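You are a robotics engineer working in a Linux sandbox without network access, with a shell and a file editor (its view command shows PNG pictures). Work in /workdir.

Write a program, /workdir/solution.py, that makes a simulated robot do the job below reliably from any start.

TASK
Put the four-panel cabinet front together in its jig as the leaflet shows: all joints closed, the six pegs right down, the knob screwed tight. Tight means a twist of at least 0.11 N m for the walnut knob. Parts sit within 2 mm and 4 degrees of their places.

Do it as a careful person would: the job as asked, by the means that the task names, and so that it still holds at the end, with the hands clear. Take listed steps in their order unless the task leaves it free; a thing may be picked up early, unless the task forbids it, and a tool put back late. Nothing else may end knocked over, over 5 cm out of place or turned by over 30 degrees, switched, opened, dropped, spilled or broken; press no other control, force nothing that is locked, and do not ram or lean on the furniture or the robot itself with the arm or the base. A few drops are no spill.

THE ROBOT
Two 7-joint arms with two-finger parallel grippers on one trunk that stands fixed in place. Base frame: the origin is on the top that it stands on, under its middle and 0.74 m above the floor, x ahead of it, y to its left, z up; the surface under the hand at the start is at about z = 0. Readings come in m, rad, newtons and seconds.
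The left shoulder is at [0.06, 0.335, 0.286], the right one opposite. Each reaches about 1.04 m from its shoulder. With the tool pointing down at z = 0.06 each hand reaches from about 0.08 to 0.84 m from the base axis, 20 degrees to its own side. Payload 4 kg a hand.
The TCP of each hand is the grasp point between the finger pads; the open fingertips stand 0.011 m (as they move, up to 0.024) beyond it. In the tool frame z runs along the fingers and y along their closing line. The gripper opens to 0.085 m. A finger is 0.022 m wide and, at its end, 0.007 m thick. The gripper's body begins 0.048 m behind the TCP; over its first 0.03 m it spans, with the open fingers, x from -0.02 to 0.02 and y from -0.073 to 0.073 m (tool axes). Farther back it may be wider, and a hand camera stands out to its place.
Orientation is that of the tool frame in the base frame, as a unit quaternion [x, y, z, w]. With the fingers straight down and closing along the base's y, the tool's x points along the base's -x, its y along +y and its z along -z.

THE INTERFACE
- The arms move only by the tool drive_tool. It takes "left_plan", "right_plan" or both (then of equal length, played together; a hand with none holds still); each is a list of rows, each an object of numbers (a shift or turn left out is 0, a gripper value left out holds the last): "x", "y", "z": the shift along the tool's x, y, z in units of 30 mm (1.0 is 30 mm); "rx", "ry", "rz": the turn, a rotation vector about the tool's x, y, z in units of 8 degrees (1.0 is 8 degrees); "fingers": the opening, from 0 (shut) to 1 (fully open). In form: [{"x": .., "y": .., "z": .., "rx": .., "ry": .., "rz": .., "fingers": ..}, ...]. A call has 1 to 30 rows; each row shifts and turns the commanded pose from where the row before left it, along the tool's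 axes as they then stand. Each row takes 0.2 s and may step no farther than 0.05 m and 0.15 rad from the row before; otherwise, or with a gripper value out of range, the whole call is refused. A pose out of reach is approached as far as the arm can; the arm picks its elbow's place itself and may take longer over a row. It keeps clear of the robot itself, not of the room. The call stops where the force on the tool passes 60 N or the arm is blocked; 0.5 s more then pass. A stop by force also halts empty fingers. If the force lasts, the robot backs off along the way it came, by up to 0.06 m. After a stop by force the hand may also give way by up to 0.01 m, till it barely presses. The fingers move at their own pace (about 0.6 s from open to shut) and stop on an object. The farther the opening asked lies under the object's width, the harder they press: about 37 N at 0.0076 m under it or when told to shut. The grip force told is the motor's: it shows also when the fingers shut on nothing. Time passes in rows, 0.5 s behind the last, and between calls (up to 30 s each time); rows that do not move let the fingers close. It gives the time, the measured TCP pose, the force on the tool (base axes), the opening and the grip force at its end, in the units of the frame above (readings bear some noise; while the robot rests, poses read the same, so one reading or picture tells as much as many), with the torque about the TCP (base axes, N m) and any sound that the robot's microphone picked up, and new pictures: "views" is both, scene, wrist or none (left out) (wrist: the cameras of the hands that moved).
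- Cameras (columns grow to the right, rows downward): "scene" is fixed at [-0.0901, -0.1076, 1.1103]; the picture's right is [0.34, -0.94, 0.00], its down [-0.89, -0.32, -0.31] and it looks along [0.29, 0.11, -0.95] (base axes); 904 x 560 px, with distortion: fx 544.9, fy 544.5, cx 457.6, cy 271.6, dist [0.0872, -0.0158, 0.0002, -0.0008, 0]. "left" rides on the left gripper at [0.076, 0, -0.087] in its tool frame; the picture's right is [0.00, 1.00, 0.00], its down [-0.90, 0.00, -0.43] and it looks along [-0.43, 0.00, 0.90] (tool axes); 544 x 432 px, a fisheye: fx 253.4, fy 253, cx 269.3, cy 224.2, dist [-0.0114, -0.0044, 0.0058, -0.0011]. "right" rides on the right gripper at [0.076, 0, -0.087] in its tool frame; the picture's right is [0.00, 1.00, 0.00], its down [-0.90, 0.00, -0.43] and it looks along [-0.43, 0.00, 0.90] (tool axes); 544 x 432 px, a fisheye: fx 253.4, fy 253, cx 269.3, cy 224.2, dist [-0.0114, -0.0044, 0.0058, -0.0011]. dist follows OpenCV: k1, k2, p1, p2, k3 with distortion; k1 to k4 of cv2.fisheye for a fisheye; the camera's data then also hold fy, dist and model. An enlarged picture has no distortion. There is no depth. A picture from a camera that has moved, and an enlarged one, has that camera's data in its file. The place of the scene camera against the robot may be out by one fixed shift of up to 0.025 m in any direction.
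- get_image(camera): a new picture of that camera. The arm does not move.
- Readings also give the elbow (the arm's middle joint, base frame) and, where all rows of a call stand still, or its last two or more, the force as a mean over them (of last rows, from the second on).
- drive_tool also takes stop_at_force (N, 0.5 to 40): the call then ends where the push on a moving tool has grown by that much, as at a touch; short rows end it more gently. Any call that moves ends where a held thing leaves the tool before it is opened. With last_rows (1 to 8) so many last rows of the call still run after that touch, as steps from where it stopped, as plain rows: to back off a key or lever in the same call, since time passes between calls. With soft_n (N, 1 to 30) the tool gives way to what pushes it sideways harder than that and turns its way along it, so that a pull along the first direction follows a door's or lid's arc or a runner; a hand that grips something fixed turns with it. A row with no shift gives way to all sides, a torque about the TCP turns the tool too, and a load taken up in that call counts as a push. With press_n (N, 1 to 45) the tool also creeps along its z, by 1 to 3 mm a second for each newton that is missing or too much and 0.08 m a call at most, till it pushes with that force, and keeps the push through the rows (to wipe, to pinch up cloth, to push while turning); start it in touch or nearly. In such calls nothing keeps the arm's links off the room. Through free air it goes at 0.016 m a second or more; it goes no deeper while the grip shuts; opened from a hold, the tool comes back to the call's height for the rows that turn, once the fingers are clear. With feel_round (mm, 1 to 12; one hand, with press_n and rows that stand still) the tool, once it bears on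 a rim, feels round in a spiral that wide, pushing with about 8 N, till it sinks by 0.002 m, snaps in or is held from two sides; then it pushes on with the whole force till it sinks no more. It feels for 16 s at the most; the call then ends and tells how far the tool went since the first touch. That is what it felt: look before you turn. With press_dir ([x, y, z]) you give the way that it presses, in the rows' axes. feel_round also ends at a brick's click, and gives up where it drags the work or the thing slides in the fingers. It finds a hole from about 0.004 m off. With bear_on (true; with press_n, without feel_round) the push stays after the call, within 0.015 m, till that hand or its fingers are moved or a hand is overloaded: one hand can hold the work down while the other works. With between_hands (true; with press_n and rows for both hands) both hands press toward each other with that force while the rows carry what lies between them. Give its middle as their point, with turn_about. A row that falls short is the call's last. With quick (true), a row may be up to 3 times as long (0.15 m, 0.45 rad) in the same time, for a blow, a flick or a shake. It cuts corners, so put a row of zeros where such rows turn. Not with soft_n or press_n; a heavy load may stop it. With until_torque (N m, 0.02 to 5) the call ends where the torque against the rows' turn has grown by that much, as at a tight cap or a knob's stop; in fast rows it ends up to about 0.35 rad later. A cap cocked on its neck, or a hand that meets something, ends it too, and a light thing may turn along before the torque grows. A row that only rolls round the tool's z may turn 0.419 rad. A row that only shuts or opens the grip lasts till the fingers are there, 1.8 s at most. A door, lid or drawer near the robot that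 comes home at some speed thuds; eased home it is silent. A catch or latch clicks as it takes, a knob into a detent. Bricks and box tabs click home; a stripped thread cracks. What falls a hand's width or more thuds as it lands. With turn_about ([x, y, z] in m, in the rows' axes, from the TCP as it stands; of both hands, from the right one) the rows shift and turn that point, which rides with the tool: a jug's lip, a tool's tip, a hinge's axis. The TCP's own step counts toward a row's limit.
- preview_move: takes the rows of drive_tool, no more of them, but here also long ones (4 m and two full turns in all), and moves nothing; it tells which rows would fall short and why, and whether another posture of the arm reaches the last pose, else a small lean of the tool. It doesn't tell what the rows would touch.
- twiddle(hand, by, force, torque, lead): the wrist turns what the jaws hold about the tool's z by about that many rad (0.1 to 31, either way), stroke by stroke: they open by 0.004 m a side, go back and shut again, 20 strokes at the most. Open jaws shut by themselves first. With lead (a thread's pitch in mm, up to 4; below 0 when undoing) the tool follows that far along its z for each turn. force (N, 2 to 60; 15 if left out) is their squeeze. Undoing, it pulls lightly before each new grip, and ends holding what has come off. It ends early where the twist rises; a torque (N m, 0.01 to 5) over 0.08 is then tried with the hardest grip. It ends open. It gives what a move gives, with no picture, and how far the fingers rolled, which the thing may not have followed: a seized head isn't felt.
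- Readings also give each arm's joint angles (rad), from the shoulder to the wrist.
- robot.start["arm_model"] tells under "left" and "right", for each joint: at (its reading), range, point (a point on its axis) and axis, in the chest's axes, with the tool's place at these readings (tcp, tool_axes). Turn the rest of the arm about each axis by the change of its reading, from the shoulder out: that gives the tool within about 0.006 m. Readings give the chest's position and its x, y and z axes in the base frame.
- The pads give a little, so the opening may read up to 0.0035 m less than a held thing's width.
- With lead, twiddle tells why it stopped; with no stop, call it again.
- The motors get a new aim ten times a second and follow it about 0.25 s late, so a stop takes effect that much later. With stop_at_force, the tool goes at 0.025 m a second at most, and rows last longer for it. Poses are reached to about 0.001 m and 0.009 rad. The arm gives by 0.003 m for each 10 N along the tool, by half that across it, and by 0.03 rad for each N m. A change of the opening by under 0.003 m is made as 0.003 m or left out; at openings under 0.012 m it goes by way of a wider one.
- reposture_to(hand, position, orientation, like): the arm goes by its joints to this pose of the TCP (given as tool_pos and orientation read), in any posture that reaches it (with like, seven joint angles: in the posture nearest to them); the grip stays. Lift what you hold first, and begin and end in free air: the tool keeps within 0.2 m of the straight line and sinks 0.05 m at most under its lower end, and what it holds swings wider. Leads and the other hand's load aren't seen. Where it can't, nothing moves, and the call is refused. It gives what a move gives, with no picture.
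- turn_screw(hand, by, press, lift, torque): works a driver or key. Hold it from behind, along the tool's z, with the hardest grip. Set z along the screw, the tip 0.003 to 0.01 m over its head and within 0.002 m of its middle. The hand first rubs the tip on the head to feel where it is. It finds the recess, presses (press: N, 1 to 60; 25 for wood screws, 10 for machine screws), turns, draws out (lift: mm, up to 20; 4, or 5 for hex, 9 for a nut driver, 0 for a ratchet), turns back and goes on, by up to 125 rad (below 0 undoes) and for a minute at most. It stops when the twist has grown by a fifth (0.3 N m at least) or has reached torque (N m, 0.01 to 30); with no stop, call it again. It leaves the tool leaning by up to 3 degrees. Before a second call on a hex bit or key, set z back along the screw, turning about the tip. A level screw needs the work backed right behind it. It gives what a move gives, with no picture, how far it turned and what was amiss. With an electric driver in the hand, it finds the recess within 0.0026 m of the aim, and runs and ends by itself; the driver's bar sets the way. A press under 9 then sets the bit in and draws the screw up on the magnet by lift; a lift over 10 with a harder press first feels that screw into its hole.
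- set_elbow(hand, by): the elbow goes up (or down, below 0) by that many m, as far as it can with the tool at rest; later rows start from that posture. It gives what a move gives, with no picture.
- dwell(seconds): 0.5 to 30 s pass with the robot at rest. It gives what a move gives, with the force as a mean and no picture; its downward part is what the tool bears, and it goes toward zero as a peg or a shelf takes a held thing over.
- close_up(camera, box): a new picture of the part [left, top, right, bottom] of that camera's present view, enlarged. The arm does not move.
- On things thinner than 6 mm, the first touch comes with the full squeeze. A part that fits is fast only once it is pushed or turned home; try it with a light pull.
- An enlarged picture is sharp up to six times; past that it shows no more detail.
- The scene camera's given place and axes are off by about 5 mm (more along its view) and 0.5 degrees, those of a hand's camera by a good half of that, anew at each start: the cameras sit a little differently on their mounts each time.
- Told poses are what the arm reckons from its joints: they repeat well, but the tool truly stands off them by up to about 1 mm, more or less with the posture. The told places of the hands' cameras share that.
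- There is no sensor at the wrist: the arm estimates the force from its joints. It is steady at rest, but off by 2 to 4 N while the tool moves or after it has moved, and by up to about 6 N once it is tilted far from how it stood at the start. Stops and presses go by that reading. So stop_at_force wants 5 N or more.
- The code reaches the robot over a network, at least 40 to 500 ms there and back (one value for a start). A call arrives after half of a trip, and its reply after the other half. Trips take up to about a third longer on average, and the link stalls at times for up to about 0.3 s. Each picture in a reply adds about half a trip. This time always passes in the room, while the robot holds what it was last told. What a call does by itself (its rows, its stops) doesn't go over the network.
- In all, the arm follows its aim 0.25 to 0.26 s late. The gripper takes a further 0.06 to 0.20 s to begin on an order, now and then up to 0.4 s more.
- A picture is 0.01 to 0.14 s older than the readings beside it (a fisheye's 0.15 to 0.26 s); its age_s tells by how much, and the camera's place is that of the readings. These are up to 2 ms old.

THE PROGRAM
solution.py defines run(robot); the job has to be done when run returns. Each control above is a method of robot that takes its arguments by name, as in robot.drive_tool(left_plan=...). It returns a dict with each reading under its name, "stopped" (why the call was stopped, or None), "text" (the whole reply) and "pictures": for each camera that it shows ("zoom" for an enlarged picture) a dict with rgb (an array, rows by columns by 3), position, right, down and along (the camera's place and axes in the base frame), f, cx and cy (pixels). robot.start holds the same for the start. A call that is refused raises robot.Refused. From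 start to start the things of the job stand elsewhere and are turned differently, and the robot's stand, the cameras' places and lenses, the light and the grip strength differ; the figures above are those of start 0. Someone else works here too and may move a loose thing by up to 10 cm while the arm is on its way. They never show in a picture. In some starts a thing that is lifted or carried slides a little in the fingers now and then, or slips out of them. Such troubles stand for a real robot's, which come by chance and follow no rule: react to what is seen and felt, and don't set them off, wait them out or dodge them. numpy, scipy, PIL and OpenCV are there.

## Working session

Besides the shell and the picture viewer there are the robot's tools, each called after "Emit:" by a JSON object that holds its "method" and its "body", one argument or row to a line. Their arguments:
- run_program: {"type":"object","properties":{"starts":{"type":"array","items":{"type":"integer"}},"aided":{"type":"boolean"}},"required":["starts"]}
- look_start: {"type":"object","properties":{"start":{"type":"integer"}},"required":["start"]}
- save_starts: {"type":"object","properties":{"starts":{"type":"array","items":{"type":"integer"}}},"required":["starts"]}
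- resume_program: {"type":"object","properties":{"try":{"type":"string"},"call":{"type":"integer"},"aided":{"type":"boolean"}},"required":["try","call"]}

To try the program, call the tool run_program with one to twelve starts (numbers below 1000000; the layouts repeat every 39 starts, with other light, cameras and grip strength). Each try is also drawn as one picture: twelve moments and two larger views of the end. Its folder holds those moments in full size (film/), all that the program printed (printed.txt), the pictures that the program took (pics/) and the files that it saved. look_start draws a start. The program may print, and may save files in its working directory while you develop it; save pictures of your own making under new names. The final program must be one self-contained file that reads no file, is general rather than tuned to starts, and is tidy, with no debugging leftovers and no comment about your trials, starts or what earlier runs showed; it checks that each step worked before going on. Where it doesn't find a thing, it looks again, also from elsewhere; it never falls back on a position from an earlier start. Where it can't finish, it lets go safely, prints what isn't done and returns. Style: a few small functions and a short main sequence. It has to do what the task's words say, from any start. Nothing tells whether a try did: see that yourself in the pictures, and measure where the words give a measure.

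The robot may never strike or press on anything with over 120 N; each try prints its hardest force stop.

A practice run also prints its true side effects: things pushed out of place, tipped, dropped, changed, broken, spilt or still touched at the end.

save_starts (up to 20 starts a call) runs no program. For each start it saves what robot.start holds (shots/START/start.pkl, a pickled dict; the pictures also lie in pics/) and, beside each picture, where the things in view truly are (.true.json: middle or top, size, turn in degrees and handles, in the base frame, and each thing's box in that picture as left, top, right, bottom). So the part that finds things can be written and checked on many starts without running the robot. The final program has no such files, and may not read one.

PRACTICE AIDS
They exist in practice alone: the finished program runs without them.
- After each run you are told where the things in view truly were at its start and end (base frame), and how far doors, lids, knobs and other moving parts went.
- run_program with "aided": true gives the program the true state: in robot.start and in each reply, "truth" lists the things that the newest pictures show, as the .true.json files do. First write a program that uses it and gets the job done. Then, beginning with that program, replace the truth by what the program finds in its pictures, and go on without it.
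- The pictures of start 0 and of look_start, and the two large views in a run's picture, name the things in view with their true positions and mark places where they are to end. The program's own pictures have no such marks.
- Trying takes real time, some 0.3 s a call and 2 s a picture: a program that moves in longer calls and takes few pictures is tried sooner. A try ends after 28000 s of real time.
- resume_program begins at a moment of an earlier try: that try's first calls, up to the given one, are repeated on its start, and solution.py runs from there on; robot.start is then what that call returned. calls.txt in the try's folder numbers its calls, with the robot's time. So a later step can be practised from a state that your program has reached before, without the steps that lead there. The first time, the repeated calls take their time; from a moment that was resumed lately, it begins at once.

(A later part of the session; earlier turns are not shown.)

```bash
cd /workdir; cat src/e_measure.py src/f_handle.py
```

```text
# ---------------------------------------------------------------- measuring a part from close by

def circle(x, y, z, radius, sense):
    """Edge points round a circle, as rows of (x, y, z, normal x, normal y)."""
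    angles = np.linspace(0, 2 * np.pi, 24, endpoint=False)
    return [(x + radius * c, y + radius * s, z, sense * c, sense * s) for c, s in zip(np.cos(angles), np.sin(angles))]


def rim(x, y, z):
    """Edge points round a peg hole, with a last column that marks it as dark."""
    return np.array([(*edge, 1) for edge in circle(x, y, z, 4.5, -1)])


def outline(kind):
    """Edge points round a part's top faces, their normals pointing off the wood."""
    if kind in ROUND:
        return np.array(circle(0, 0, 25, 13.9, 1) if kind == 'knob' else circle(0, 0, 40, 4, 1))
    edges = []
    for (_, length), (_, width), (_, top) in SHAPES[kind]:
        for sign in (-1, 1):
            edges += [(x, sign * width, top, 0, sign) for x in np.linspace(2 - length, length - 2, 36)]
            edges += [(sign * length, y, top, sign, 0) for y in np.linspace(1.5 - width, width - 1.5, 14)]
    return np.array(edges)


def visible_edges(bench, view, part):
    """The edge points that stand free in the picture, with a last column: 1 if something dark lies behind them."""
    eye, edges = view.camera[:3, 3], outline(part.kind)
    beside = carry(part.frame, edges[:, :3] + np.c_[1.5 * edges[:, 3:], np.zeros(len(edges))])
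    behind = eye + (beside - eye) * eye[2] / (eye[2] - beside[:, 2:])
    board, *blocks = bench.jig.boxes()
    parts = part.boxes() + bench.things(part, ('jig', 'rack', *PEGS))
    if part.kind in ROUND:
        free = np.sum((carry(inv(part.frame), eye) - edges[:, :3])[:, :2] * edges[:, 3:], axis=1) < 5
    else:
        free = ~crossed(eye, behind, parts + blocks)
    dark = crossed(eye, behind, [board]) & (part.kind not in ROUND)
    edges = np.c_[edges, dark][free]
    if part.name or part.kind == 'rail':
        holes = np.reshape([rim(*hole) for hole in HOLES.get(part.kind, [])], (-1, 6))
        edges = np.vstack([edges, holes[~crossed(eye, carry(part.frame, holes[:, :3] + [0, 0, .5]), parts)]])
    points = carry(part.frame, edges[:, :3])
    glare = view.rgb(around(points, 2)).min((0, 2)) > 228
    return edges[view.sees(around(points, 3)).all(1) & ~crossed(eye, points, bench.room()[1:]) & ~glare]


def contrasts(view, frames, edges, gap, warmth=0.):
    """For each frame and edge point, how much more like wood the picture is just inside the edge than just outside."""
    steps = np.c_[gap * edges[:, 3:5], np.zeros(len(edges))]
    sides = []
    for points in (edges[:, :3] - steps, edges[:, :3] + steps):
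        red, _, blue = view.rgb(points @ frames[:, :3, :3].transpose(0, 2, 1) + frames[:, None, :3, 3])
        sides.append(np.where(edges[:, 5], red / 3, np.clip(red - blue * np.exp(view.arm.tint + warmth), -5, 35)))
    return sides[0] - sides[1]


def measure(bench, view, part, reach=12.):
    """Moves the part's frame to where the picture shows its edges. False, and no change, if they are not there."""
    before, warmth = part.frame, .3 * (part.kind in PEGS)
    for step, count in ((reach / 6, 6), (.7, 3), (.2, 4)):
        edges = visible_edges(bench, view, part)
        if len(edges) < 8:
            part.frame = before
            return False
        middle = edges[:, :2].mean(0)
        turns = np.arange(-3, 4) * np.degrees(step / np.ptp(edges[:, 0]) * 2) if np.ptp(edges[:, 0]) > 30 else [0]
        moves = np.array(list(itertools.product(*[np.arange(-count, count + 1) * step] * 2, turns)))
        frames = part.frame @ np.array([pose(*middle + (x, y), 0, yaw) for x, y, yaw in moves]) @ pose(*-middle)
        scores = contrasts(view, frames, edges, max(step, .5), warmth).mean(1) - norm(moves, axis=1) / step * .01
        part.frame = frames[np.argmax(scores)]
    clear = contrasts(view, part.frame[None], edges, 1.2, warmth)[0] > 6
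    groups = np.abs(edges[:, 3]) > .7, np.abs(edges[:, 4]) > .7
    hollow = part.kind == 'peg' and view.colours(square(part.frame, 2, 1, 41))[1].mean() < view.arm.tint + .4
    if clear.mean() > .55 and all(clear[group].mean() > .55 for group in groups if group.sum() > 5) and not hollow:
        return True
    part.frame = before
    return False


def find_hole(view, place, reach=4.):
    """Where the picture shows a peg hole near the place, and how clearly (about 1 if it is there)."""
    offsets = square(pose(), reach, .15).reshape(-1, 3)
    scores = contrasts(view, np.array([pose(*place + offset) for offset in offsets]), rim(0, 0, 0), .6).mean(1)
    return place + offsets[np.argmax(scores)], scores.max() / 45


def find_stud(view, place):
    """Where the picture shows the brass stud's foot near the place, and how clearly (about 1 if it is there)."""
    points = square(pose(*place), 8, .25, 4)
    warm = cv2.GaussianBlur(view.colours(points)[1], (0, 0), 2)
    warm -= np.median(warm)
    return points[warm >= warm.max() / 2].mean(0) - [0, 0, 4], warm.max()


def look_down_on(bench, part, margin=16.):
    """A picture of the part from above, or None."""
    eyes = [(x, y, z) for z in (260, 340) for y in (0, 80, -80) for x in (0, 60, -60)]
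    return look_at(bench, part.corners(), carry(part.frame, eyes), margin)


def shows_groove(view, face):
    """Whether a dark band runs along a face 20 mm wide, given as a frame on its edge."""
    bright = np.median(view.colours(grid(face, (-38, 38), (0, 20), 0, .5))[0], axis=0)
    print('BAND', bright[32:38].mean() - bright[19:27].mean())  # dev
    return bright[32:38].mean() - bright[19:27].mean() > .2


def stile_marks(bench, stile):
    """Turns the stile's frame so that y points to its holes' side, and tells how much its top shows of a brass stud."""
    view = look_down_on(bench, stile)
    if view is None or not measure(bench, view, stile):
        raise Lost(stile, 'is not where it was seen')
    sides = [stile.frame, stile.frame @ pose(yaw=180)]
    stile.frame = min(sides, key=lambda frame: sum(view.colours(square(frame @ pose(*hole), 2, .5))[0].mean()
                                                   for hole in HOLES['stile']))
    return find_stud(view, carry(stile.frame, STUD))[1]


def is_grooved(bench, rail, side):
    """Whether a dark band runs along that side face of a rail, or None if no camera can see it."""
    eyes = [(x, side * y, z) for y, z in ((170, 190), (210, 260), (130, 220)) for x in (0, 90, -90, 170, -170)]
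    view = look_at(bench, rail.corners(), carry(rail.frame, eyes))
    if view is None or not measure(bench, view, rail):
        return None
    return shows_groove(view, rail.frame @ rigid((0, 16 * side, 0), (np.pi / 2, 0, 0)))


def orange_patch(bench, peg, reach):
    """The largest orange patch round the peg's frame, other pegs and the stud aside, and where it is seen from."""
    view, points = look_down_on(bench, peg, reach), square(peg.frame, reach, 1., 4)
    if view is None:
        return [], None
    known = [part.frame @ pose(*STUD) if part.name == 'knob stile' else part.frame
             for part in bench.parts if part is not peg and (part.kind == 'peg' or part.name == 'knob stile')]
    eye, hiding = view.camera[:3, 3], bench.room()[1:] + [box(frame, (-8, 8), (-8, 8), (0, 46)) for frame in known]
    orange = cv2.GaussianBlur(view.colours(points)[1], (0, 0), 1.2) > view.arm.tint + .48
    _, labels = cv2.connectedComponents((orange & view.sees(points) & ~crossed(eye, points, hiding)).astype(np.uint8))
    return points[labels == 1 + np.argmax(np.bincount(labels.ravel(), minlength=2)[1:])], eye


def find_stray_peg(bench, peg):
    """Goes over the bench, from the peg's last place outwards, and looks whether what is orange lies or stands."""
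    last, tiles = peg.frame[:3, 3], grid(bench.jig.frame, (-130, 130), (-520, 520), 0, 260).reshape(-1, 3)
    for place in [last, *sorted(tiles, key=lambda tile: norm(tile - last))]:
        for reach, area in (150, 10), (45, 28):
            peg.kind, peg.frame = 'peg', pose(*place[:2], ground(bench, peg, place))
            patch, eye = orange_patch(bench, peg, reach)
            print('PATCH', reach, len(patch))  # dev
            if len(patch) < area:
                break
            place = patch.mean(0)
        else:
            middle, (length, width), yaw = cv2.minAreaRect(patch[:, :2].astype(np.float32))
            print('RECT', middle, length, width, yaw)  # dev
            if max(length, width) > 33:
                peg.kind = 'fallen peg'
            else:
                middle += (eye[:2] - middle) * 17 / (eye[2] - place[2])
            peg.frame, peg.doubts = pose(*middle, ground(bench, peg, place), yaw + 90 * (width > length)), 2
            return
    raise Trouble('a peg is not to be found')


def find_pegs(bench):
    """Looks which of the rack's sockets hold a peg, and seeks the loose pegs that are not there."""
    rack = bench.named('rack')
    view = look_down_on(bench, rack, None)
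    if view:
        find_parts(bench, [view], [rack])
        view = look(bench, view.arm, carry(rack.frame, [(-100, 0, 50), (100, 0, 50)]))
    sockets = [Part('peg', rack.frame @ pose(x, 0, 8)) for x in np.arange(-87.5, 88, 35)]
    standing = [peg.frame for peg in sockets if view is None or measure(bench, view, peg)]
    for peg in sorted(bench.loose(*PEGS), key=lambda peg: norm(peg.frame[:3, 3] - rack.frame[:3, 3])):
        peg.name = ''
        if standing and peg.doubts != 2:
            peg.kind, peg.frame = 'peg', standing.pop()
        else:
            find_stray_peg(bench, peg)


def identify(bench):
    """Tells the stiles apart, and the rails, and which of their sides are grooved, in as few looks as it takes."""
    stiles = [part for part in bench.parts if part.kind == 'stile' and not part.name]
    for stile, _ in sorted(((stile, stile_marks(bench, stile)) for stile in stiles), key=lambda pair: pair[1]):
        stile.name = 'knob stile' if any(part.name == 'plain stile' for part in bench.parts) else 'plain stile'
    rails = [part for part in bench.parts if part.kind == 'rail']
    sides = {'middle rail': [(1, -1)], 'end rail': [(1,)], '': [(1, -1), (1,), (-1,)]}
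    cases = [case for case in itertools.product(*(sides[rail.name] for rail in rails)) if sum(map(len, case)) == 4]
    unseen = []
    for (number, rail), side in itertools.product(enumerate(rails), (1, -1)):
        if len({side in case[number] for case in cases}) > 1:
            grooved = is_grooved(bench, rail, side)
            cases = [case for case in cases if grooved in (None, side in case[number])]
            unseen += [rail] * (grooved is None)
    if len(cases) > 1:
        raise Lost(unseen[0], 'does not show its grooves')
    for rail, grooved in zip(rails, cases[0]):
        rail.name = 'end rail' if len(grooved) == 1 else 'middle rail'
        rail.frame = rail.frame @ pose(yaw=180 * (grooved[0] < 0))


# ---------------------------------------------------------------- taking and setting down

# Where along a part the fingers may take it, and how high their tips may stand then, with a cost for each height.
ALONGS = {'stile': (0, 30, -30, 70, -70, 105, -105), 'rail': (0, 20, -20, 38, -38), 'muntin': (0, 25, -25),
          'panel': (0, 28, -28), 'fallen peg': (8, -8)}
TIPS = {'stile': {3.5: 0, 13.5: 5}, 'rail': {4: 0, 12: .1}, 'muntin': {3.5: 0, 13.5: 5}, 'panel': {3.5: 0},
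        'peg': {27: 0}, 'knob': {11: 0}, 'fallen stile': {17: 0, 23: .1}, 'fallen rail': {17: 0, 23: .1},
        'fallen muntin': {14: 0}}


@dataclass(eq=False)
class Hold:
    """How an arm works on a part: the tool's pose in the part's frame, and the opening that it comes down with."""
    arm: Arm
    grip: np.ndarray
    opening: float


def width_of(part):
    return 2. * SHAPES[part.kind][0][1][1]


def grip_pose(width, along, tip, yaw, tilt):
    """The tool's pose in a part's frame with the fingers' lowest corner at the height tip."""
    return pose(along, 0, tip + 11 * abs(np.sin(np.radians(tilt))), yaw, tilt) @ DOWN @ pose(z=-finger_reach(width))


def grips(part, tilts=TILTS, alongs=()):
    """The ways to take a part, each as (cost, grip, opening); the fingers open wider for one that was missed."""
    tips, width = TIPS.get(part.kind, {.5: 0}), width_of(part)
    choices = itertools.product(alongs or ALONGS.get(part.kind, (0,)), tips,
                                range(0, 360, 30 if part.kind in ROUND else 180), tilts, (10, 22)[:max(part.doubts, 1)])
    return [(abs(along) / 35 + abs(tilt) / 12 + (tilt < -20) + tips[tip] - play / 10,
             grip_pose(width, along, tip, yaw, tilt), width + play) for along, tip, yaw, tilt, play in choices]


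def approach(tool):
    """The poses that lead down to a grip: hovering, just above it, and at it."""
    return [pose(z=26) @ tool @ pose(z=-74), pose(z=26) @ tool, tool]


def course(hold, frames):
    """The poses of a hand that comes down at the first of the frames, goes through them and leaves from the last."""
    tools = [frame @ hold.grip for frame in frames]
    return approach(tools[0]) + (tools[1:] + approach(tools[-1])[1::-1] if tools[1:] else [])


def can_do(bench, part, hold, frames):
    """Whether the hand can come down on the part at the first of the frames and go with it through the others."""
    above, *work = course(hold, frames)
    boxes, balls = bench.things(but=part), hand_balls(hold.opening)
    fits = all(np.all(box_gaps(np.c_[carry(tool, balls[:, :3]), balls[:, 3]], boxes + bench.room()) > balls[:, 3] / 4)
               for tool in work[1:len(frames) + 1])
    return fits and reachable(bench, hold.arm, above, work, hold.opening, boxes)


def holds(bench, choices, frames):
    """The grips with either arm as (cost at these frames, hold), the cheapest first; none that has failed twice."""
    costed = [(cost + sum(awkwardness(bench, arm, frame @ grip) for frame in frames), Hold(arm, grip, opening))
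              for cost, grip, opening in choices for arm in bench.arms]
    return sorted((pair for pair in costed if pair[0] < 190), key=lambda pair: pair[0])


def plan_work(bench, part, choices, frames):
    """The cheapest hold that goes with the part through the frames."""
    for _, hold in holds(bench, choices, frames[-1:]):
        if can_do(bench, part, hold, frames):
            return hold
    raise Trouble(f'no hand can get at the {part.kind}')


def plan_carry(bench, part, goals, tilts=TILTS):
    """The cheapest (cost, hold, goal) that takes the part to one of the goals, or None."""
    choices = [(cost + awkwardness(bench, hold.arm, goal @ hold.grip), hold, goal)
               for cost, hold in holds(bench, grips(part, tilts), [part.frame]) for goal in goals]
    can_take = functools.cache(lambda hold: can_do(bench, part, hold, [part.frame]))
    return next(((cost, hold, goal) for cost, hold, goal in sorted(choices, key=lambda choice: choice[0])
                 if cost < 190 and can_take(hold) and can_do(bench, part, hold, [goal])), None)


def gaps_round(bench, part, frame, boxes=()):
    """The gaps round the foot of the part, if it lay at this frame, to the room and to the boxes or else all things."""
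    columns = [box(pose(*arm.shoulder[:2]), (-45, 45), (-45, 45), (0, 300)) for arm in bench.arms]
    boxes = (boxes or bench.things(but=part)) + bench.room()[1:] + columns
    edge = carry(frame, outline(part.kind)[:, :3] * [1, 1, 0] + [0, 0, 6])
    return box_gaps(np.c_[edge, np.zeros(len(edge))], boxes)


def free_spots(bench, part):
    """Frames on the bare bench where the part could lie for a while, the nearest to the jig first."""
    spots = grid(bench.jig.frame, (-200, 300), (-520, 520), 0, 40).reshape(-1, 3)
    for spot in sorted(spots, key=lambda spot: norm(spot - bench.jig.frame[:3, 3])):
        frames = (pose(*spot[:2], 0, yaw) for yaw in range(0, 360, 45))
        yield from (frame for frame in frames if gaps_round(bench, part, frame).min() > 25)


def takes(bench, part, frame, alongs=()):
    """The holds that can take the part if it lies at this frame, the cheapest first."""
    choices = holds(bench, grips(part, alongs=alongs), [frame])
    return (hold for _, hold in choices if can_do(bench, part, hold, [frame]))


def plan_detour(bench, part, goals, tilts=TILTS):
    """A (hold, spot) that takes the part to a spot from which another hold takes it to one of the goals."""
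    possible = list(itertools.islice(takes(bench, part, part.frame), 4))
    for spot in free_spots(bench, part) if possible else ():
        hold = next((hold for hold in possible if can_do(bench, part, hold, [spot])), None)
        before, part.frame = part.frame, spot
        onward = hold and plan_carry(bench, part, goals, tilts[:1])
        part.frame = before
        if onward:
            return hold, spot
    return None


def touches(part, height, alongs=(0,)):
    """The ways to set the shut fingers' lowest point at a height over a part's middle line, in the form of grips."""
    return [(abs(along) / 20 + abs(tilt) / 12,
             pose(along, 0, height, yaw, tilt) @ DOWN @ pose(9 * np.sign(tilt), 0, -finger_reach(0)), 0)
            for along in alongs for yaw in range(0, 360, 30) for tilt in TILTS]


def plan_drag(bench, part):
    """A (hold, frame): fingertips on the part that draw it, clear of the work, to where a hand can grip it."""
    def crowding(track, boxes=()):
        return [np.sum(gaps_round(bench, part, frame, boxes) < 5) for frame in track]

    def cost(track):
        return sum(crowding(track)) - min(gaps_round(bench, part, track[-1]).min(), 40)

    length, _, top = part.extent()
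    firm = [b for other in [bench.jig] + bench.parts if other.fitted or other.kind in ('jig', 'rack')
            for b in other.boxes()]
    tracks = [[pose(*carry(pose(yaw=yaw), (share * distance, 0, 0))) @ part.frame for share in (0, .1, .4, .7, 1)]
              for distance in (25, 45, 70, 120) for yaw in range(0, 360, 30)]
    tracks = [track for track in tracks if max(np.diff(crowding(track, firm))) <= 0]
    for track in sorted(tracks, key=cost):
        if all(any(takes(bench, part, frame)) for frame in track[3:]):
            for _, hold in holds(bench, touches(part, top + 2, (0, length / 2, -length / 2)), [part.frame]):
                if can_do(bench, part, hold, [part.frame, track[-1]]):
                    return hold, track[-1]
    raise Trouble(f'no hand can get at the {part.kind}')


def hover(bench, part, hold, frames):
    """Brings the hand over the first of the frames, ready for work at them."""
    above, *work = course(hold, frames)
    try:
        travel(bench, hold.arm, above, work, hold.opening, bench.things(but=part))
    except Trouble:
        hold.arm.mishaps += [frame @ hold.grip for frame in frames]
        raise


def check_place(bench, arm, part):
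    """Measures the part from where the hand hovers; one that may lean is left to the fingers to confirm."""
    if not (measure(bench, look(bench, arm, part.corners()), part) or part.doubts > 1 or part.kind == 'fallen knob'):
        raise Lost(part, 'is not where it was thought to be')


def come_down(part, hold):
    """Takes the hovering hand down to the part."""
    arm, (_, above, at) = hold.arm, approach(part.frame @ hold.grip)
    arrived = arm.drive(straight(arm.aim, above), hold.opening) and norm(between(above, arm.measured)[0]) < 6
    if not (arrived and arm.feel(at)):
        arm.mishaps.append(at)
        raise Lost(part, 'or something else was in the way of the fingers')


def take(part, hold):
    """Comes down on the part and shuts the fingers on it; one that may lean can be of another width."""
    arm = hold.arm
    come_down(part, hold)
    arm.set_fingers(0)
    less, more = (width_of(part) / 2, 7) if part.doubts > 1 else (4, 2)
    if not -less < arm.opening - width_of(part) < more:
        raise Lost(part, 'was not between the fingers')
    part.doubts = 0


def let_go(arm, opening):
    """Opens the fingers so far, takes the hand up from its work, and opens it wide."""
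    way_up = approach(arm.aim)[1::-1]
    for _ in range(2):
        if arm.drive([arm.aim] + straight(arm.aim, *way_up), opening, opening, opening, 85):
            return


def go(arm, *stations):
    if not arm.drive(straight(arm.aim, *stations, step=25)) or arm.opening < 3:
        raise Trouble(f'the {arm.name} arm was stopped: {arm.reply["stopped"]}')


def set_down(part, hold, goal):
    """Lowers the part, which is held over the goal, and lets it go."""
    go(hold.arm, pose(z=22) @ goal @ hold.grip)
    hold.arm.feel(goal @ hold.grip, force=15)
    part.frame = goal
    let_go(hold.arm, hold.opening)


def set_aside(bench, part, hold):
    """Puts the held part back, or else on a free spot of the bench."""
    go(hold.arm, pose(z=max(150 - hold.arm.aim[2, 3], 0)) @ hold.arm.aim)
    for spot in itertools.chain([part.frame], free_spots(bench, part)):
        if can_do(bench, part, hold, [spot]):
            hover(bench, part, hold, [spot])
            return set_down(part, hold, spot)


def check_held(part, arm):
    """A part that has slipped out of the fingers is to be sought under the hand."""
    if arm.opening < width_of(part) - 5 or 'left the tool' in (arm.reply['stopped'] or ''):
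        part.frame = pose(*arm.measured[:2, 3])
        raise Lost(part, 'slipped out of the fingers')


@contextlib.contextmanager
def carrying(bench, part, hold):
    """Watches over a part in the air, and sets it aside after trouble."""
    arm, (length, width, height) = hold.arm, part.extent()
    middles = [(x, 0, height / 2) for x in np.linspace(width - length, length - width, int(length / 12) + 1)]
    arm.load = [(*middle, min(width, 16)) for middle in carry(inv(hold.grip), middles)]
    try:
        yield
    except Trouble:
        check_held(part, arm)
        with contextlib.suppress(Trouble):
            set_aside(bench, part, hold)
        check_held(part, arm)
        raise
    finally:
        arm.load = []


def bring(bench, part, hold, goal):
    """Takes the part from where it lies and holds it high over the goal."""
    hover(bench, part, hold, [part.frame])
    check_place(bench, hold.arm, part)
    take(part, hold)
    part.seat = None
    with carrying(bench, part, hold):
        go(hold.arm, *approach(hold.arm.aim)[1::-1])
        hover(bench, part, hold, [goal])


def shift(bench, part, hold, goal):
    """Takes the part from where it lies and sets it down at the goal."""
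    bring(bench, part, hold, goal)
    with carrying(bench, part, hold):
        set_down(part, hold, goal)


def drag(bench, part):
    """Draws the part along under the fingertips, feeling for its top first; it has to be found again after that."""
    part.doubts = 0
    hold, end = plan_drag(bench, part)
    arm, step = hold.arm, (end - part.frame)[:2, 3]
    hover(bench, part, hold, [part.frame, end])
    measure(bench, look(bench, arm, part.corners()), part)
    arm.set_fingers(0)
    arm.feel(*approach(pose(z=-7) @ part.frame @ hold.grip)[1:], force=10)
    arm.drive(straight(arm.aim, pose(*step) @ arm.aim, step=6), press_n=12, press_dir=(-arm.aim[2, :3]).tolist())
    arm.aim = arm.measured
    let_go(arm, 0)
    part.frame, part.seat = end, None
    raise Lost(part, 'had to be drawn clear')


def plan_fetch(bench, part, goals, tilts=TILTS):
    """The (hold, goal) that carries the part to one of the goals, after moving it to a better spot if need be."""
    plan = plan_carry(bench, part, goals, tilts)
    if plan is None:
        detour = plan_detour(bench, part, goals, tilts)
        if detour is None:
            drag(bench, part)
        shift(bench, part, *detour)
        plan = plan_carry(bench, part, goals, tilts)
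    if plan is None:
        raise Trouble(f'no hand can carry the {part.kind} to its place')
    return plan[1:]


def handiest(bench, parts, goals):
    """Of parts that are alike, one that is on its way or has gone astray, or else the easiest to carry to the goals."""
    begun = [part for part in parts if part.seat] + [part for part in parts if part.doubts]
    return begun[0] if begun else min(parts, key=lambda part: (plan_carry(bench, part, goals) or [np.inf])[0])
```

```bash
cd /workdir; cat src/f_recover.py src/g_assemble.py
```

```text
# ---------------------------------------------------------------- what has fallen or was moved

def find_on_top(bench, views, part, height=53.):
    """Seeks a part on top of the work: all pictures have to show its wood there, and not just the work behind."""
    material, points = MATERIAL[part.kind], grid(pose(), MAP_X, MAP_Y, height, MAP_STEP)
    layers = np.array([material_maps(bench, [view], height)[material] for view in views])
    hull, over_jig = np.where(layers == 0, 1, layers).min(0), covered(bench.jig, 30)
    alike = [b for other in bench.parts if other.fitted and MATERIAL.get(other.kind) == material for b in other.boxes()]
    behind = [crossed(view.camera[:3, 3], 2 * points[over_jig] - view.camera[:3, 3], alike) for view in views]
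    hull[over_jig] *= np.where(np.all(behind | (layers[:, over_jig] == 0), axis=0) & (hull[over_jig] > 0), 0, 1)
    score, frame = best_match(np.where(over_jig, hull, -1), part.kind)
    print('ONTOP', score, frame[:2, 3], yaw_of(frame))  # dev
    if score > .4:
        part.frame, part.name = pose(z=ground(bench, part, frame[:3, 3])) @ frame, ''
    return score > .4


def relocate(bench, part):
    """Seeks a lost part: near its last place, over the whole bench, on top of the work, and at last half hidden."""
    place = part.frame[:3, 3]
    near = look_at(bench, place[None], [place + (x, y, 340) for x, y in ((0, 0), (80, 0), (80, 100), (80, -100))], None)
    views = [near] if near else []
    for shift in 0, 50:
        if views and find_parts(bench, views, [part]):
            return
        views += [view for arm in bench.arms for view in survey(bench, arm, shift)]
    if find_parts(bench, views, [part]) or find_on_top(bench, views, part):
        return
    if not any(find_parts(bench, views[:count], [part], least) for least in (.35, .25) for count in (1, None)):
        raise Lost(part, 'is not to be found')


def knob_has_fallen(view, knob):
    """Whether the picture shows the knob's screw hole, or its foot beside its head, which turns its frame."""
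    points = square(pose(*knob.frame[:3, 3]), 30, .5, 15)
    bright, warm, _ = view.colours(points)
    wood = cv2.GaussianBlur(warm, (0, 0), 2) > view.arm.tint + .1
    out = norm(points - points[60, 60], axis=-1)
    depth = cv2.distanceTransform((wood | (out < 7)).astype(np.uint8), cv2.DIST_L2, 5) * (out < 9)
    head = points[depth > depth.max() - 4].mean(0)
    out = norm(points - head, axis=-1)
    foot = points[wood & (out > 16.5) & (out < 22)]
    print('KNOBFOOT', len(foot), np.median(bright[out < 1.5]) - np.median(bright[out < 7]))  # dev
    if 80 < len(foot) < 400:
        x, y, _ = head - foot.mean(0)
        knob.frame = pose(*head[:2], knob.frame[2, 3], np.degrees(np.arctan2(y, x))) @ pose(-4)
        return True
    return np.median(bright[out < 1.5]) < np.median(bright[out < 7]) - .3


def lies_on_side(bench, view, part, flat):
    """Whether the picture shows the part in its fallen shape; a muntin tells it only by a groove on top."""
    if part.kind == 'fallen knob':
        return knob_has_fallen(view, part)
    if part.kind == 'fallen muntin':
        return measure(bench, view, part) and shows_groove(view, part.frame @ pose(0, -10, 22))
    return part.kind in SHAPES and not flat and measure(bench, view, part)


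def lies_face_down(view, part):
    """Whether a panel shows no end of its raised field, or a stile no peg holes. The other parts have no face."""
    if part.kind == 'panel':
        ends = np.array([view.colours(grid(part.frame, (x - 3.5, x + 3.5), (-8, 8), 17, .5))[0].mean(1)
                         for x in (-30.5, 30.5)])
        print('FACE', np.abs(ends[:, 3:] - ends[:, :-3]).max())  # dev
        return np.abs(ends[:, 3:] - ends[:, :-3]).max() < .12
    if part.kind == 'stile':
        bright = [view.colours(square(part.frame @ pose(x), 11, .5, 20))[0].ravel() for x, _, _ in HOLES['stile']]
        print('FACE', np.median(bright, axis=1) - np.percentile(bright, 5, axis=1))  # dev
        return np.median(np.median(bright, axis=1) - np.percentile(bright, 5, axis=1)) < .3
    return False


def lies_free(bench, part):
    return part.frame[2, 3] <= BOARD + 1 and gaps_round(bench, part, part.frame).min() > 3


def lay_aside(bench, part, spots, tilts=TILTS):
    """Takes the part to one of a choice of the spots, other than where it lies."""
    spots = (spot for spot in spots if norm(spot[:2, 3] - part.frame[:2, 3]) > 50)
    shift(bench, part, *plan_fetch(bench, part, list(itertools.islice(spots, 0, 500, 11)), tilts))


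def meeting(part, arm, angle):
    """A part's frame in the air before the trunk, rolled by half the angle so that the arm has it from its own side."""
    return rigid(MEETINGS[angle], (-arm.side * np.radians(angle / 2), 0, 0)) @ pose(z=-part.extent()[2] / 2)


def withdraw(hold):
    arm = hold.arm
    arm.drive([arm.aim] * 3 + straight(arm.aim, arm.aim @ pose(z=-90), step=25), hold.opening)


def take_over(bench, part, arm):
    """Grips, by its free end, a part that the other hand holds out; returns the hold."""
    for _, grip, opening in sorted(grips(part, alongs=(28, -28)), key=lambda choice: choice[0]):
        tool = part.frame @ grip
        with contextlib.suppress(NoWay):
            move(bench, arm, tool @ pose(z=-80), [tool], opening)
            arm.set_fingers(opening)
            if arm.feel(tool):
                arm.set_fingers(0)
            if abs(arm.opening - width_of(part)) < 4:
                return Hold(arm, grip, opening)
            withdraw(Hold(arm, grip, opening))
            break
    raise Trouble(f'the {arm.name} hand could not take the {part.kind} over')


def hand_over(bench, part, angle):
    """Turns a part about its length by passing it from hand to hand; one that lies badly is only laid aside."""
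    choices = ((hold, meeting(part, hold.arm, angle) @ pose(yaw=yaw))
               for hold in takes(bench, part, part.frame, (28, -28)) for yaw in (0, 180))
    giver, goal = next(((hold, goal) for hold, goal in choices if can_do(bench, part, hold, [goal])), (None, None))
    if giver is None or not lies_free(bench, part):
        return lay_aside(bench, part, free_spots(bench, part))
    turned, arm = Part(part.kind.split()[-1], doubts=2), bench.other(giver.arm)
    turned.frame = meeting(turned, arm, angle)
    bring(bench, part, giver, goal)
    with carrying(bench, part, giver):
        go(giver.arm, goal @ giver.grip)
        taker = take_over(bench, turned, arm)
    withdraw(giver)
    part.kind = turned.kind
    part.frame = next((spot for spot in free_spots(bench, part) if can_do(bench, part, taker, [spot])), part.frame)
    with carrying(bench, part, taker):
        hover(bench, part, taker, [part.frame])
        return set_down(part, taker, part.frame)


def set_right(bench, view, part, flat):
    """Works on a part that has fallen over, that leans or that was missed twice. False if there is no need."""
    kind, part.kind = part.kind, 'fallen ' + part.kind
    try:
        fallen = lies_on_side(bench, view, part, flat)
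        if fallen and kind == 'knob':
            stood_up = pose(z=15, tilt=-78) @ pose(z=-15)
            lay_aside(bench, part, (spot @ stood_up for spot in free_spots(bench, part)), (39, -39))
        elif fallen:
            hand_over(bench, part, 90)
    finally:
        part.kind = kind
    if fallen:
        return True
    part.doubts += not flat
    propped = kind == 'stile' and lies_free(bench, part)  # by its stud, if it is not flat
    if (flat or propped) and lies_face_down(view, part):
        hand_over(bench, part, 180)
    elif part.doubts > 4:
        drag(bench, part)
    elif part.doubts > 1:
        find_parts(bench, [look(bench, view.arm)], [part])
        lay_aside(bench, part, free_spots(bench, part))
    else:
        return False
    return True


def recover(bench, part):
    """Finds a lost part again and, unless it is well on its way home, sees to it that it lies flat and free."""
    in_front = part.fitted or part.name == 'set peg' or on_stud(bench, part)
    if in_front and (front_has_moved(bench) or part.fitted):
        return push_front(bench)
    part.doubts += 1
    if part.kind in PEGS:
        return find_pegs(bench)
    for _ in range(5):
        relocate(bench, part)
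        view = look_down_on(bench, part)
        flat = view and measure(bench, view, part)
        on_its_way = on_stud(bench, part) or part.seat and progress(bench, part) > part.seat.entry + 15
        if not view or on_its_way or not set_right(bench, view, part, flat):
            return None
        print('SET RIGHT', part.kind)  # dev
        part.doubts = 1
    raise Lost(part, 'does not lie right')


# ---------------------------------------------------------------- the frame and its panels

@dataclass
class Seat:
    """A part's lane in the jig, and its stages along the jig's x."""
    name: str
    y: float
    yaw: float
    entry: float  # where it is set down
    release: float  # as far as the fingers can slide it
    push: float  # where the push aims
    home: float

    def frame(self, jig, x, aside=0., turn=0.):
        return jig @ pose(x, self.y + aside, BOARD, self.yaw + turn)


# Parts that have a stop are pushed towards a point beyond it. Muntins and outer panels float in their grooves.
SEATS = [Seat('plain stile', 0, 90, 70, 92, 126, 110),
         Seat('middle rail', 0, 0, 12, 51, 57, 41),
         Seat('end rail', 114, 180, 12, 51, 57, 41), Seat('end rail', -114, 0, 12, 51, 57, 41),
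         Seat('panel', 57, 90, -65, 48, 89, 73), Seat('panel', -57, 90, -65, 48, 89, 73),
         Seat('muntin', 57, 90, -50, 14, 41.5, 41), Seat('muntin', -57, 90, -50, 14, 41.5, 41),
         Seat('panel', 57, 90, -65, -16, 8.5, 9), Seat('panel', -57, 90, -65, -16, 8.5, 9),
         Seat('knob stile', 0, -90, -60, -50, -12, -28)]

# Parts that fill their gaps go in askew, as (x, aside, turn): one corner first, then along that side of the gap
# until the other corner is in as well. A panel first eases the middle rail aside with its inner corner.
ASKEW = {'plain stile': ((78, -3, 0), (85.5, -3, -2.5), (85.5, 3, -2.5), (91, 2.5, 0)),
         'muntin': ((-30, 0, 0), (-28, -2, -4), (-22.5, -2, -4), (-22.5, 3, -4), (-17.5, 2, -1)),
         'panel': ((-66, 2, 6), (-60, 2, 6), (-60, -5, 6), (-66, -2, 3),
                   (-66, -2, -6), (-60, -2, -6), (-60, 5, -6), (-55, 1, 0))}


def entries(bench, seat):
    """The frames in which a part may be set down before its lane; an end rail keeps off the side block there."""
    aside = -5 * np.sign(seat.y) * (seat.name == 'end rail')
    turns = (0, 180) if seat.name in ('middle rail', 'panel', 'muntin') else (0,)
    return [seat.frame(bench.jig.frame, seat.entry, aside, turn) for turn in turns]


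def way_in(seat, jig):
    """The frames that a held part goes through into the mouth of its lane."""
    stations, out = ((seat.entry + 3, 0, 0), *ASKEW.get(seat.name, ())), np.sign(seat.y) or 1
    return [seat.frame(jig, x, aside * out, turn * out) for x, aside, turn in stations]


def progress(bench, part):
    """The jig's x of a part that was set down before its lane; minus infinity if it was not, or is out of the lane."""
    seat = part.seat
    for turn in range(len(entries(bench, seat)) if seat else 0):
        frame = part.frame @ pose(yaw=180 * turn)
        in_jig = inv(bench.jig.frame) @ frame
        (x, y), askew = in_jig[:2, 3], wrapped(yaw_of(in_jig) - seat.yaw)
        if abs(y - seat.y) < 12 and seat.entry - 20 < x < seat.home + 5 and abs(askew) < 10:
            part.frame = frame
            return x
    return -np.inf


def advance(hold, seat, goal, force):
    """Moves the hand along the lane towards the x of goal; what sticks early is worked from side to side."""
    arm = hold.arm

    def reached():
        return (inv(arm.jig) @ arm.measured @ inv(hold.grip))[0, 3]

    def feel(*stations):
        return arm.feel(*(seat.frame(arm.jig, *station) @ hold.grip for station in stations), force=force, step=3)

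    if not feel((goal, 0)) and reached() < min(goal, seat.home) - 5:
        print('WIGGLE at', reached())  # dev
        feel(*((reached() + ahead, aside) for ahead, aside in ((2, 0), (3, -3.5), (4, 3.5), (5, 0))), (goal, 0))
    return reached()


def slide_in(bench, part, seat):
    """Grips the part that lies before its lane and slides it in as far as the fingers have room; returns the arm."""
    floats = part.kind not in HOLES
    frames = [part.frame, *way_in(seat, bench.jig.frame), seat.frame(bench.jig.frame, min(seat.release, seat.home))]
    hold = plan_work(bench, part, grips(part, alongs=(0,) * floats), frames)
    arm = hold.arm
    hover(bench, part, hold, frames)
    check_place(bench, arm, part)
    take(part, hold)
    if arm.feel(*(frame @ hold.grip for frame in way_in(seat, arm.jig)), force=15, step=3):
        if floats:
            # Only when it lies loose on the board is its tongue level with the grooves.
            arm.set_fingers(arm.opening + 4)
        advance(hold, seat, seat.release, 16)
    reached = arm.measured @ inv(hold.grip)
    part.frame = pose(*reached[:2, 3], BOARD, yaw_of(reached))
    let_go(arm, hold.opening)
    print('SLID', seat.name, (inv(arm.jig) @ reached)[:3, 3])  # dev
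    if progress(bench, part) < min(seat.release, seat.home) - 5:
        raise Trouble(f'the {seat.name} caught on its way in')
    return arm


def push_home(bench, part, seat):
    """Pushes the part along its lane with shut fingers; returns the arm."""
    back = part.extent()[int(part.kind != 'rail')] + (11.5 if part.kind in ('panel', 'rail') else 12.3)
    pushes = [(abs(tilt) / 12, inv(pose(yaw=seat.yaw)) @ pose(-back) @ grip_pose(0, 0, 3.5, yaw, tilt), 0)
              for yaw in (90, -90) for tilt in TILTS[:5]]
    start = progress(bench, part) - 8
    frames = [seat.frame(bench.jig.frame, x) for x in (start, seat.home)]
    hold = plan_work(bench, part, pushes, frames)
    arm = hold.arm
    hover(bench, part, hold, frames)
    part.frame = seat.frame(arm.jig, start)
    come_down(part, hold)
    reached = advance(hold, seat, seat.push, 20)
    print('PUSH', seat.name, 'reached', round(reached - seat.home, 2))  # dev
    part.frame = seat.frame(arm.jig, min(reached, seat.home))
    back_off = seat.frame(arm.jig, reached - 4) @ hold.grip
    arm.drive(straight(arm.aim, back_off, pose(z=26) @ back_off, pose(35) @ approach(back_off)[0]), 0, 0, 0, 85)
    return arm


def short_of_home(bench, arm, part, seat):
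    """How far a picture shows the rear edge of a part in its lane to be short of home."""
    view = look(bench, arm, part.corners())
    edges = np.c_[outline(part.kind), np.ones(len(outline(part.kind)))]
    along = carry(inv(arm.jig) @ part.frame, edges[:, :3])[:, 0]
    edges = edges[(along < along.min() + 1) & (edges[:, 3:5] @ part.frame[0, :2] < -.9)]
    edges = edges[view.sees(carry(part.frame, edges[:, :3]))]
    frames = np.array([pose(x) @ part.frame for x in np.arange(-6, 6, .1)])
    scores = contrasts(view, frames, edges, .6).mean(1)
    print('REAR', seat.name, round(scores.max(), 1), round(carry(inv(arm.jig), frames[np.argmax(scores), :3, 3])[0] - seat.home, 2), len(edges))  # dev
    if not scores.max() > 2:
        raise Lost(part, 'is not in its lane')
    part.frame = frames[np.argmax(scores)]
    return seat.home - carry(inv(arm.jig), part.frame[:3, 3])[0]


def close_up_joints(bench, part, seat):
    if short_of_home(bench, push_home(bench, part, seat), part, seat) > 3.5:
        raise Trouble(f'the {seat.name} did not go home')


def lead_in(bench, peg, short):
    """Leads the front by a peg in between the corner blocks; takes and returns how far it is short of home."""
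    seat, hole = SEATS[0], pose(*HOLES['stile'][1][:2], PEG_FOOT - BOARD)
    stations = (seat.home - short, 0), (68, -3), (88, -3), (88, 3), (100, 2)
    frames = [seat.frame(bench.jig.frame, *station) @ hole for station in stations]
    peg.frame = frames[0]
    hold = plan_work(bench, peg, grips(peg, TILTS[:3]), frames)
    arm = hold.arm
    hover(bench, peg, hold, frames)
    check_place(bench, arm, peg)
    take(peg, hold)
    arm.feel(*(seat.frame(arm.jig, *station) @ hole @ hold.grip for station in stations[1:]), force=25, step=3)
    reached = (inv(arm.jig) @ arm.measured @ inv(hole @ hold.grip))[0, 3]
    peg.frame = seat.frame(arm.jig, seat.home) @ hole
    let_go(arm, hold.opening)
    return seat.home - reached


def push_front(bench):
    """Pushes the whole front up against the fence; if it lies far back, it would catch unless it is led in first."""
    stile, seat, hole = bench.named('knob stile'), SEATS[-1], carry(bench.named('plain stile').frame, HOLES['stile'][1])
    short = seat.home - progress(bench, stile)
    for peg in bench.parts:
        if short > 9 and peg.kind == 'peg' and peg.fitted and norm(peg.frame[:3, 3] - hole) < 70:
            stile.frame = seat.frame(bench.jig.frame, seat.home - lead_in(bench, peg, short))
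    close_up_joints(bench, stile, seat)


def front_has_moved(bench):
    """Looks whether the knob stile, and the front with it, has been drawn back along the jig."""
    stile, seat, jig = bench.named('knob stile'), SEATS[-1], bench.jig.frame
    before = stile.frame
    relocate(bench, stile)
    x = carry(inv(jig), stile.frame[:3, 3])[0]
    print('FRONT', x)  # dev
    moved = seat.entry - 20 < x < seat.home - 6
    stile.name, stile.frame = seat.name, seat.frame(jig, x) if moved else before
    return moved


def install(bench, seat):
    """Fetches a part for the seat, unless one is already on its way there, and works it home."""
    identify(bench)
    part = handiest(bench, bench.loose(seat.name), entries(bench, seat))
    if progress(bench, part) == -np.inf:
        shift(bench, part, *plan_fetch(bench, part, entries(bench, seat)))
        part.seat = seat
    arm = slide_in(bench, part, seat) if progress(bench, part) < min(seat.release, seat.home) - 5 else None
    if not (arm and part.kind == 'rail' and short_of_home(bench, arm, part, seat) < 1.5):
        close_up_joints(bench, part, seat)
    part.fitted = True
```

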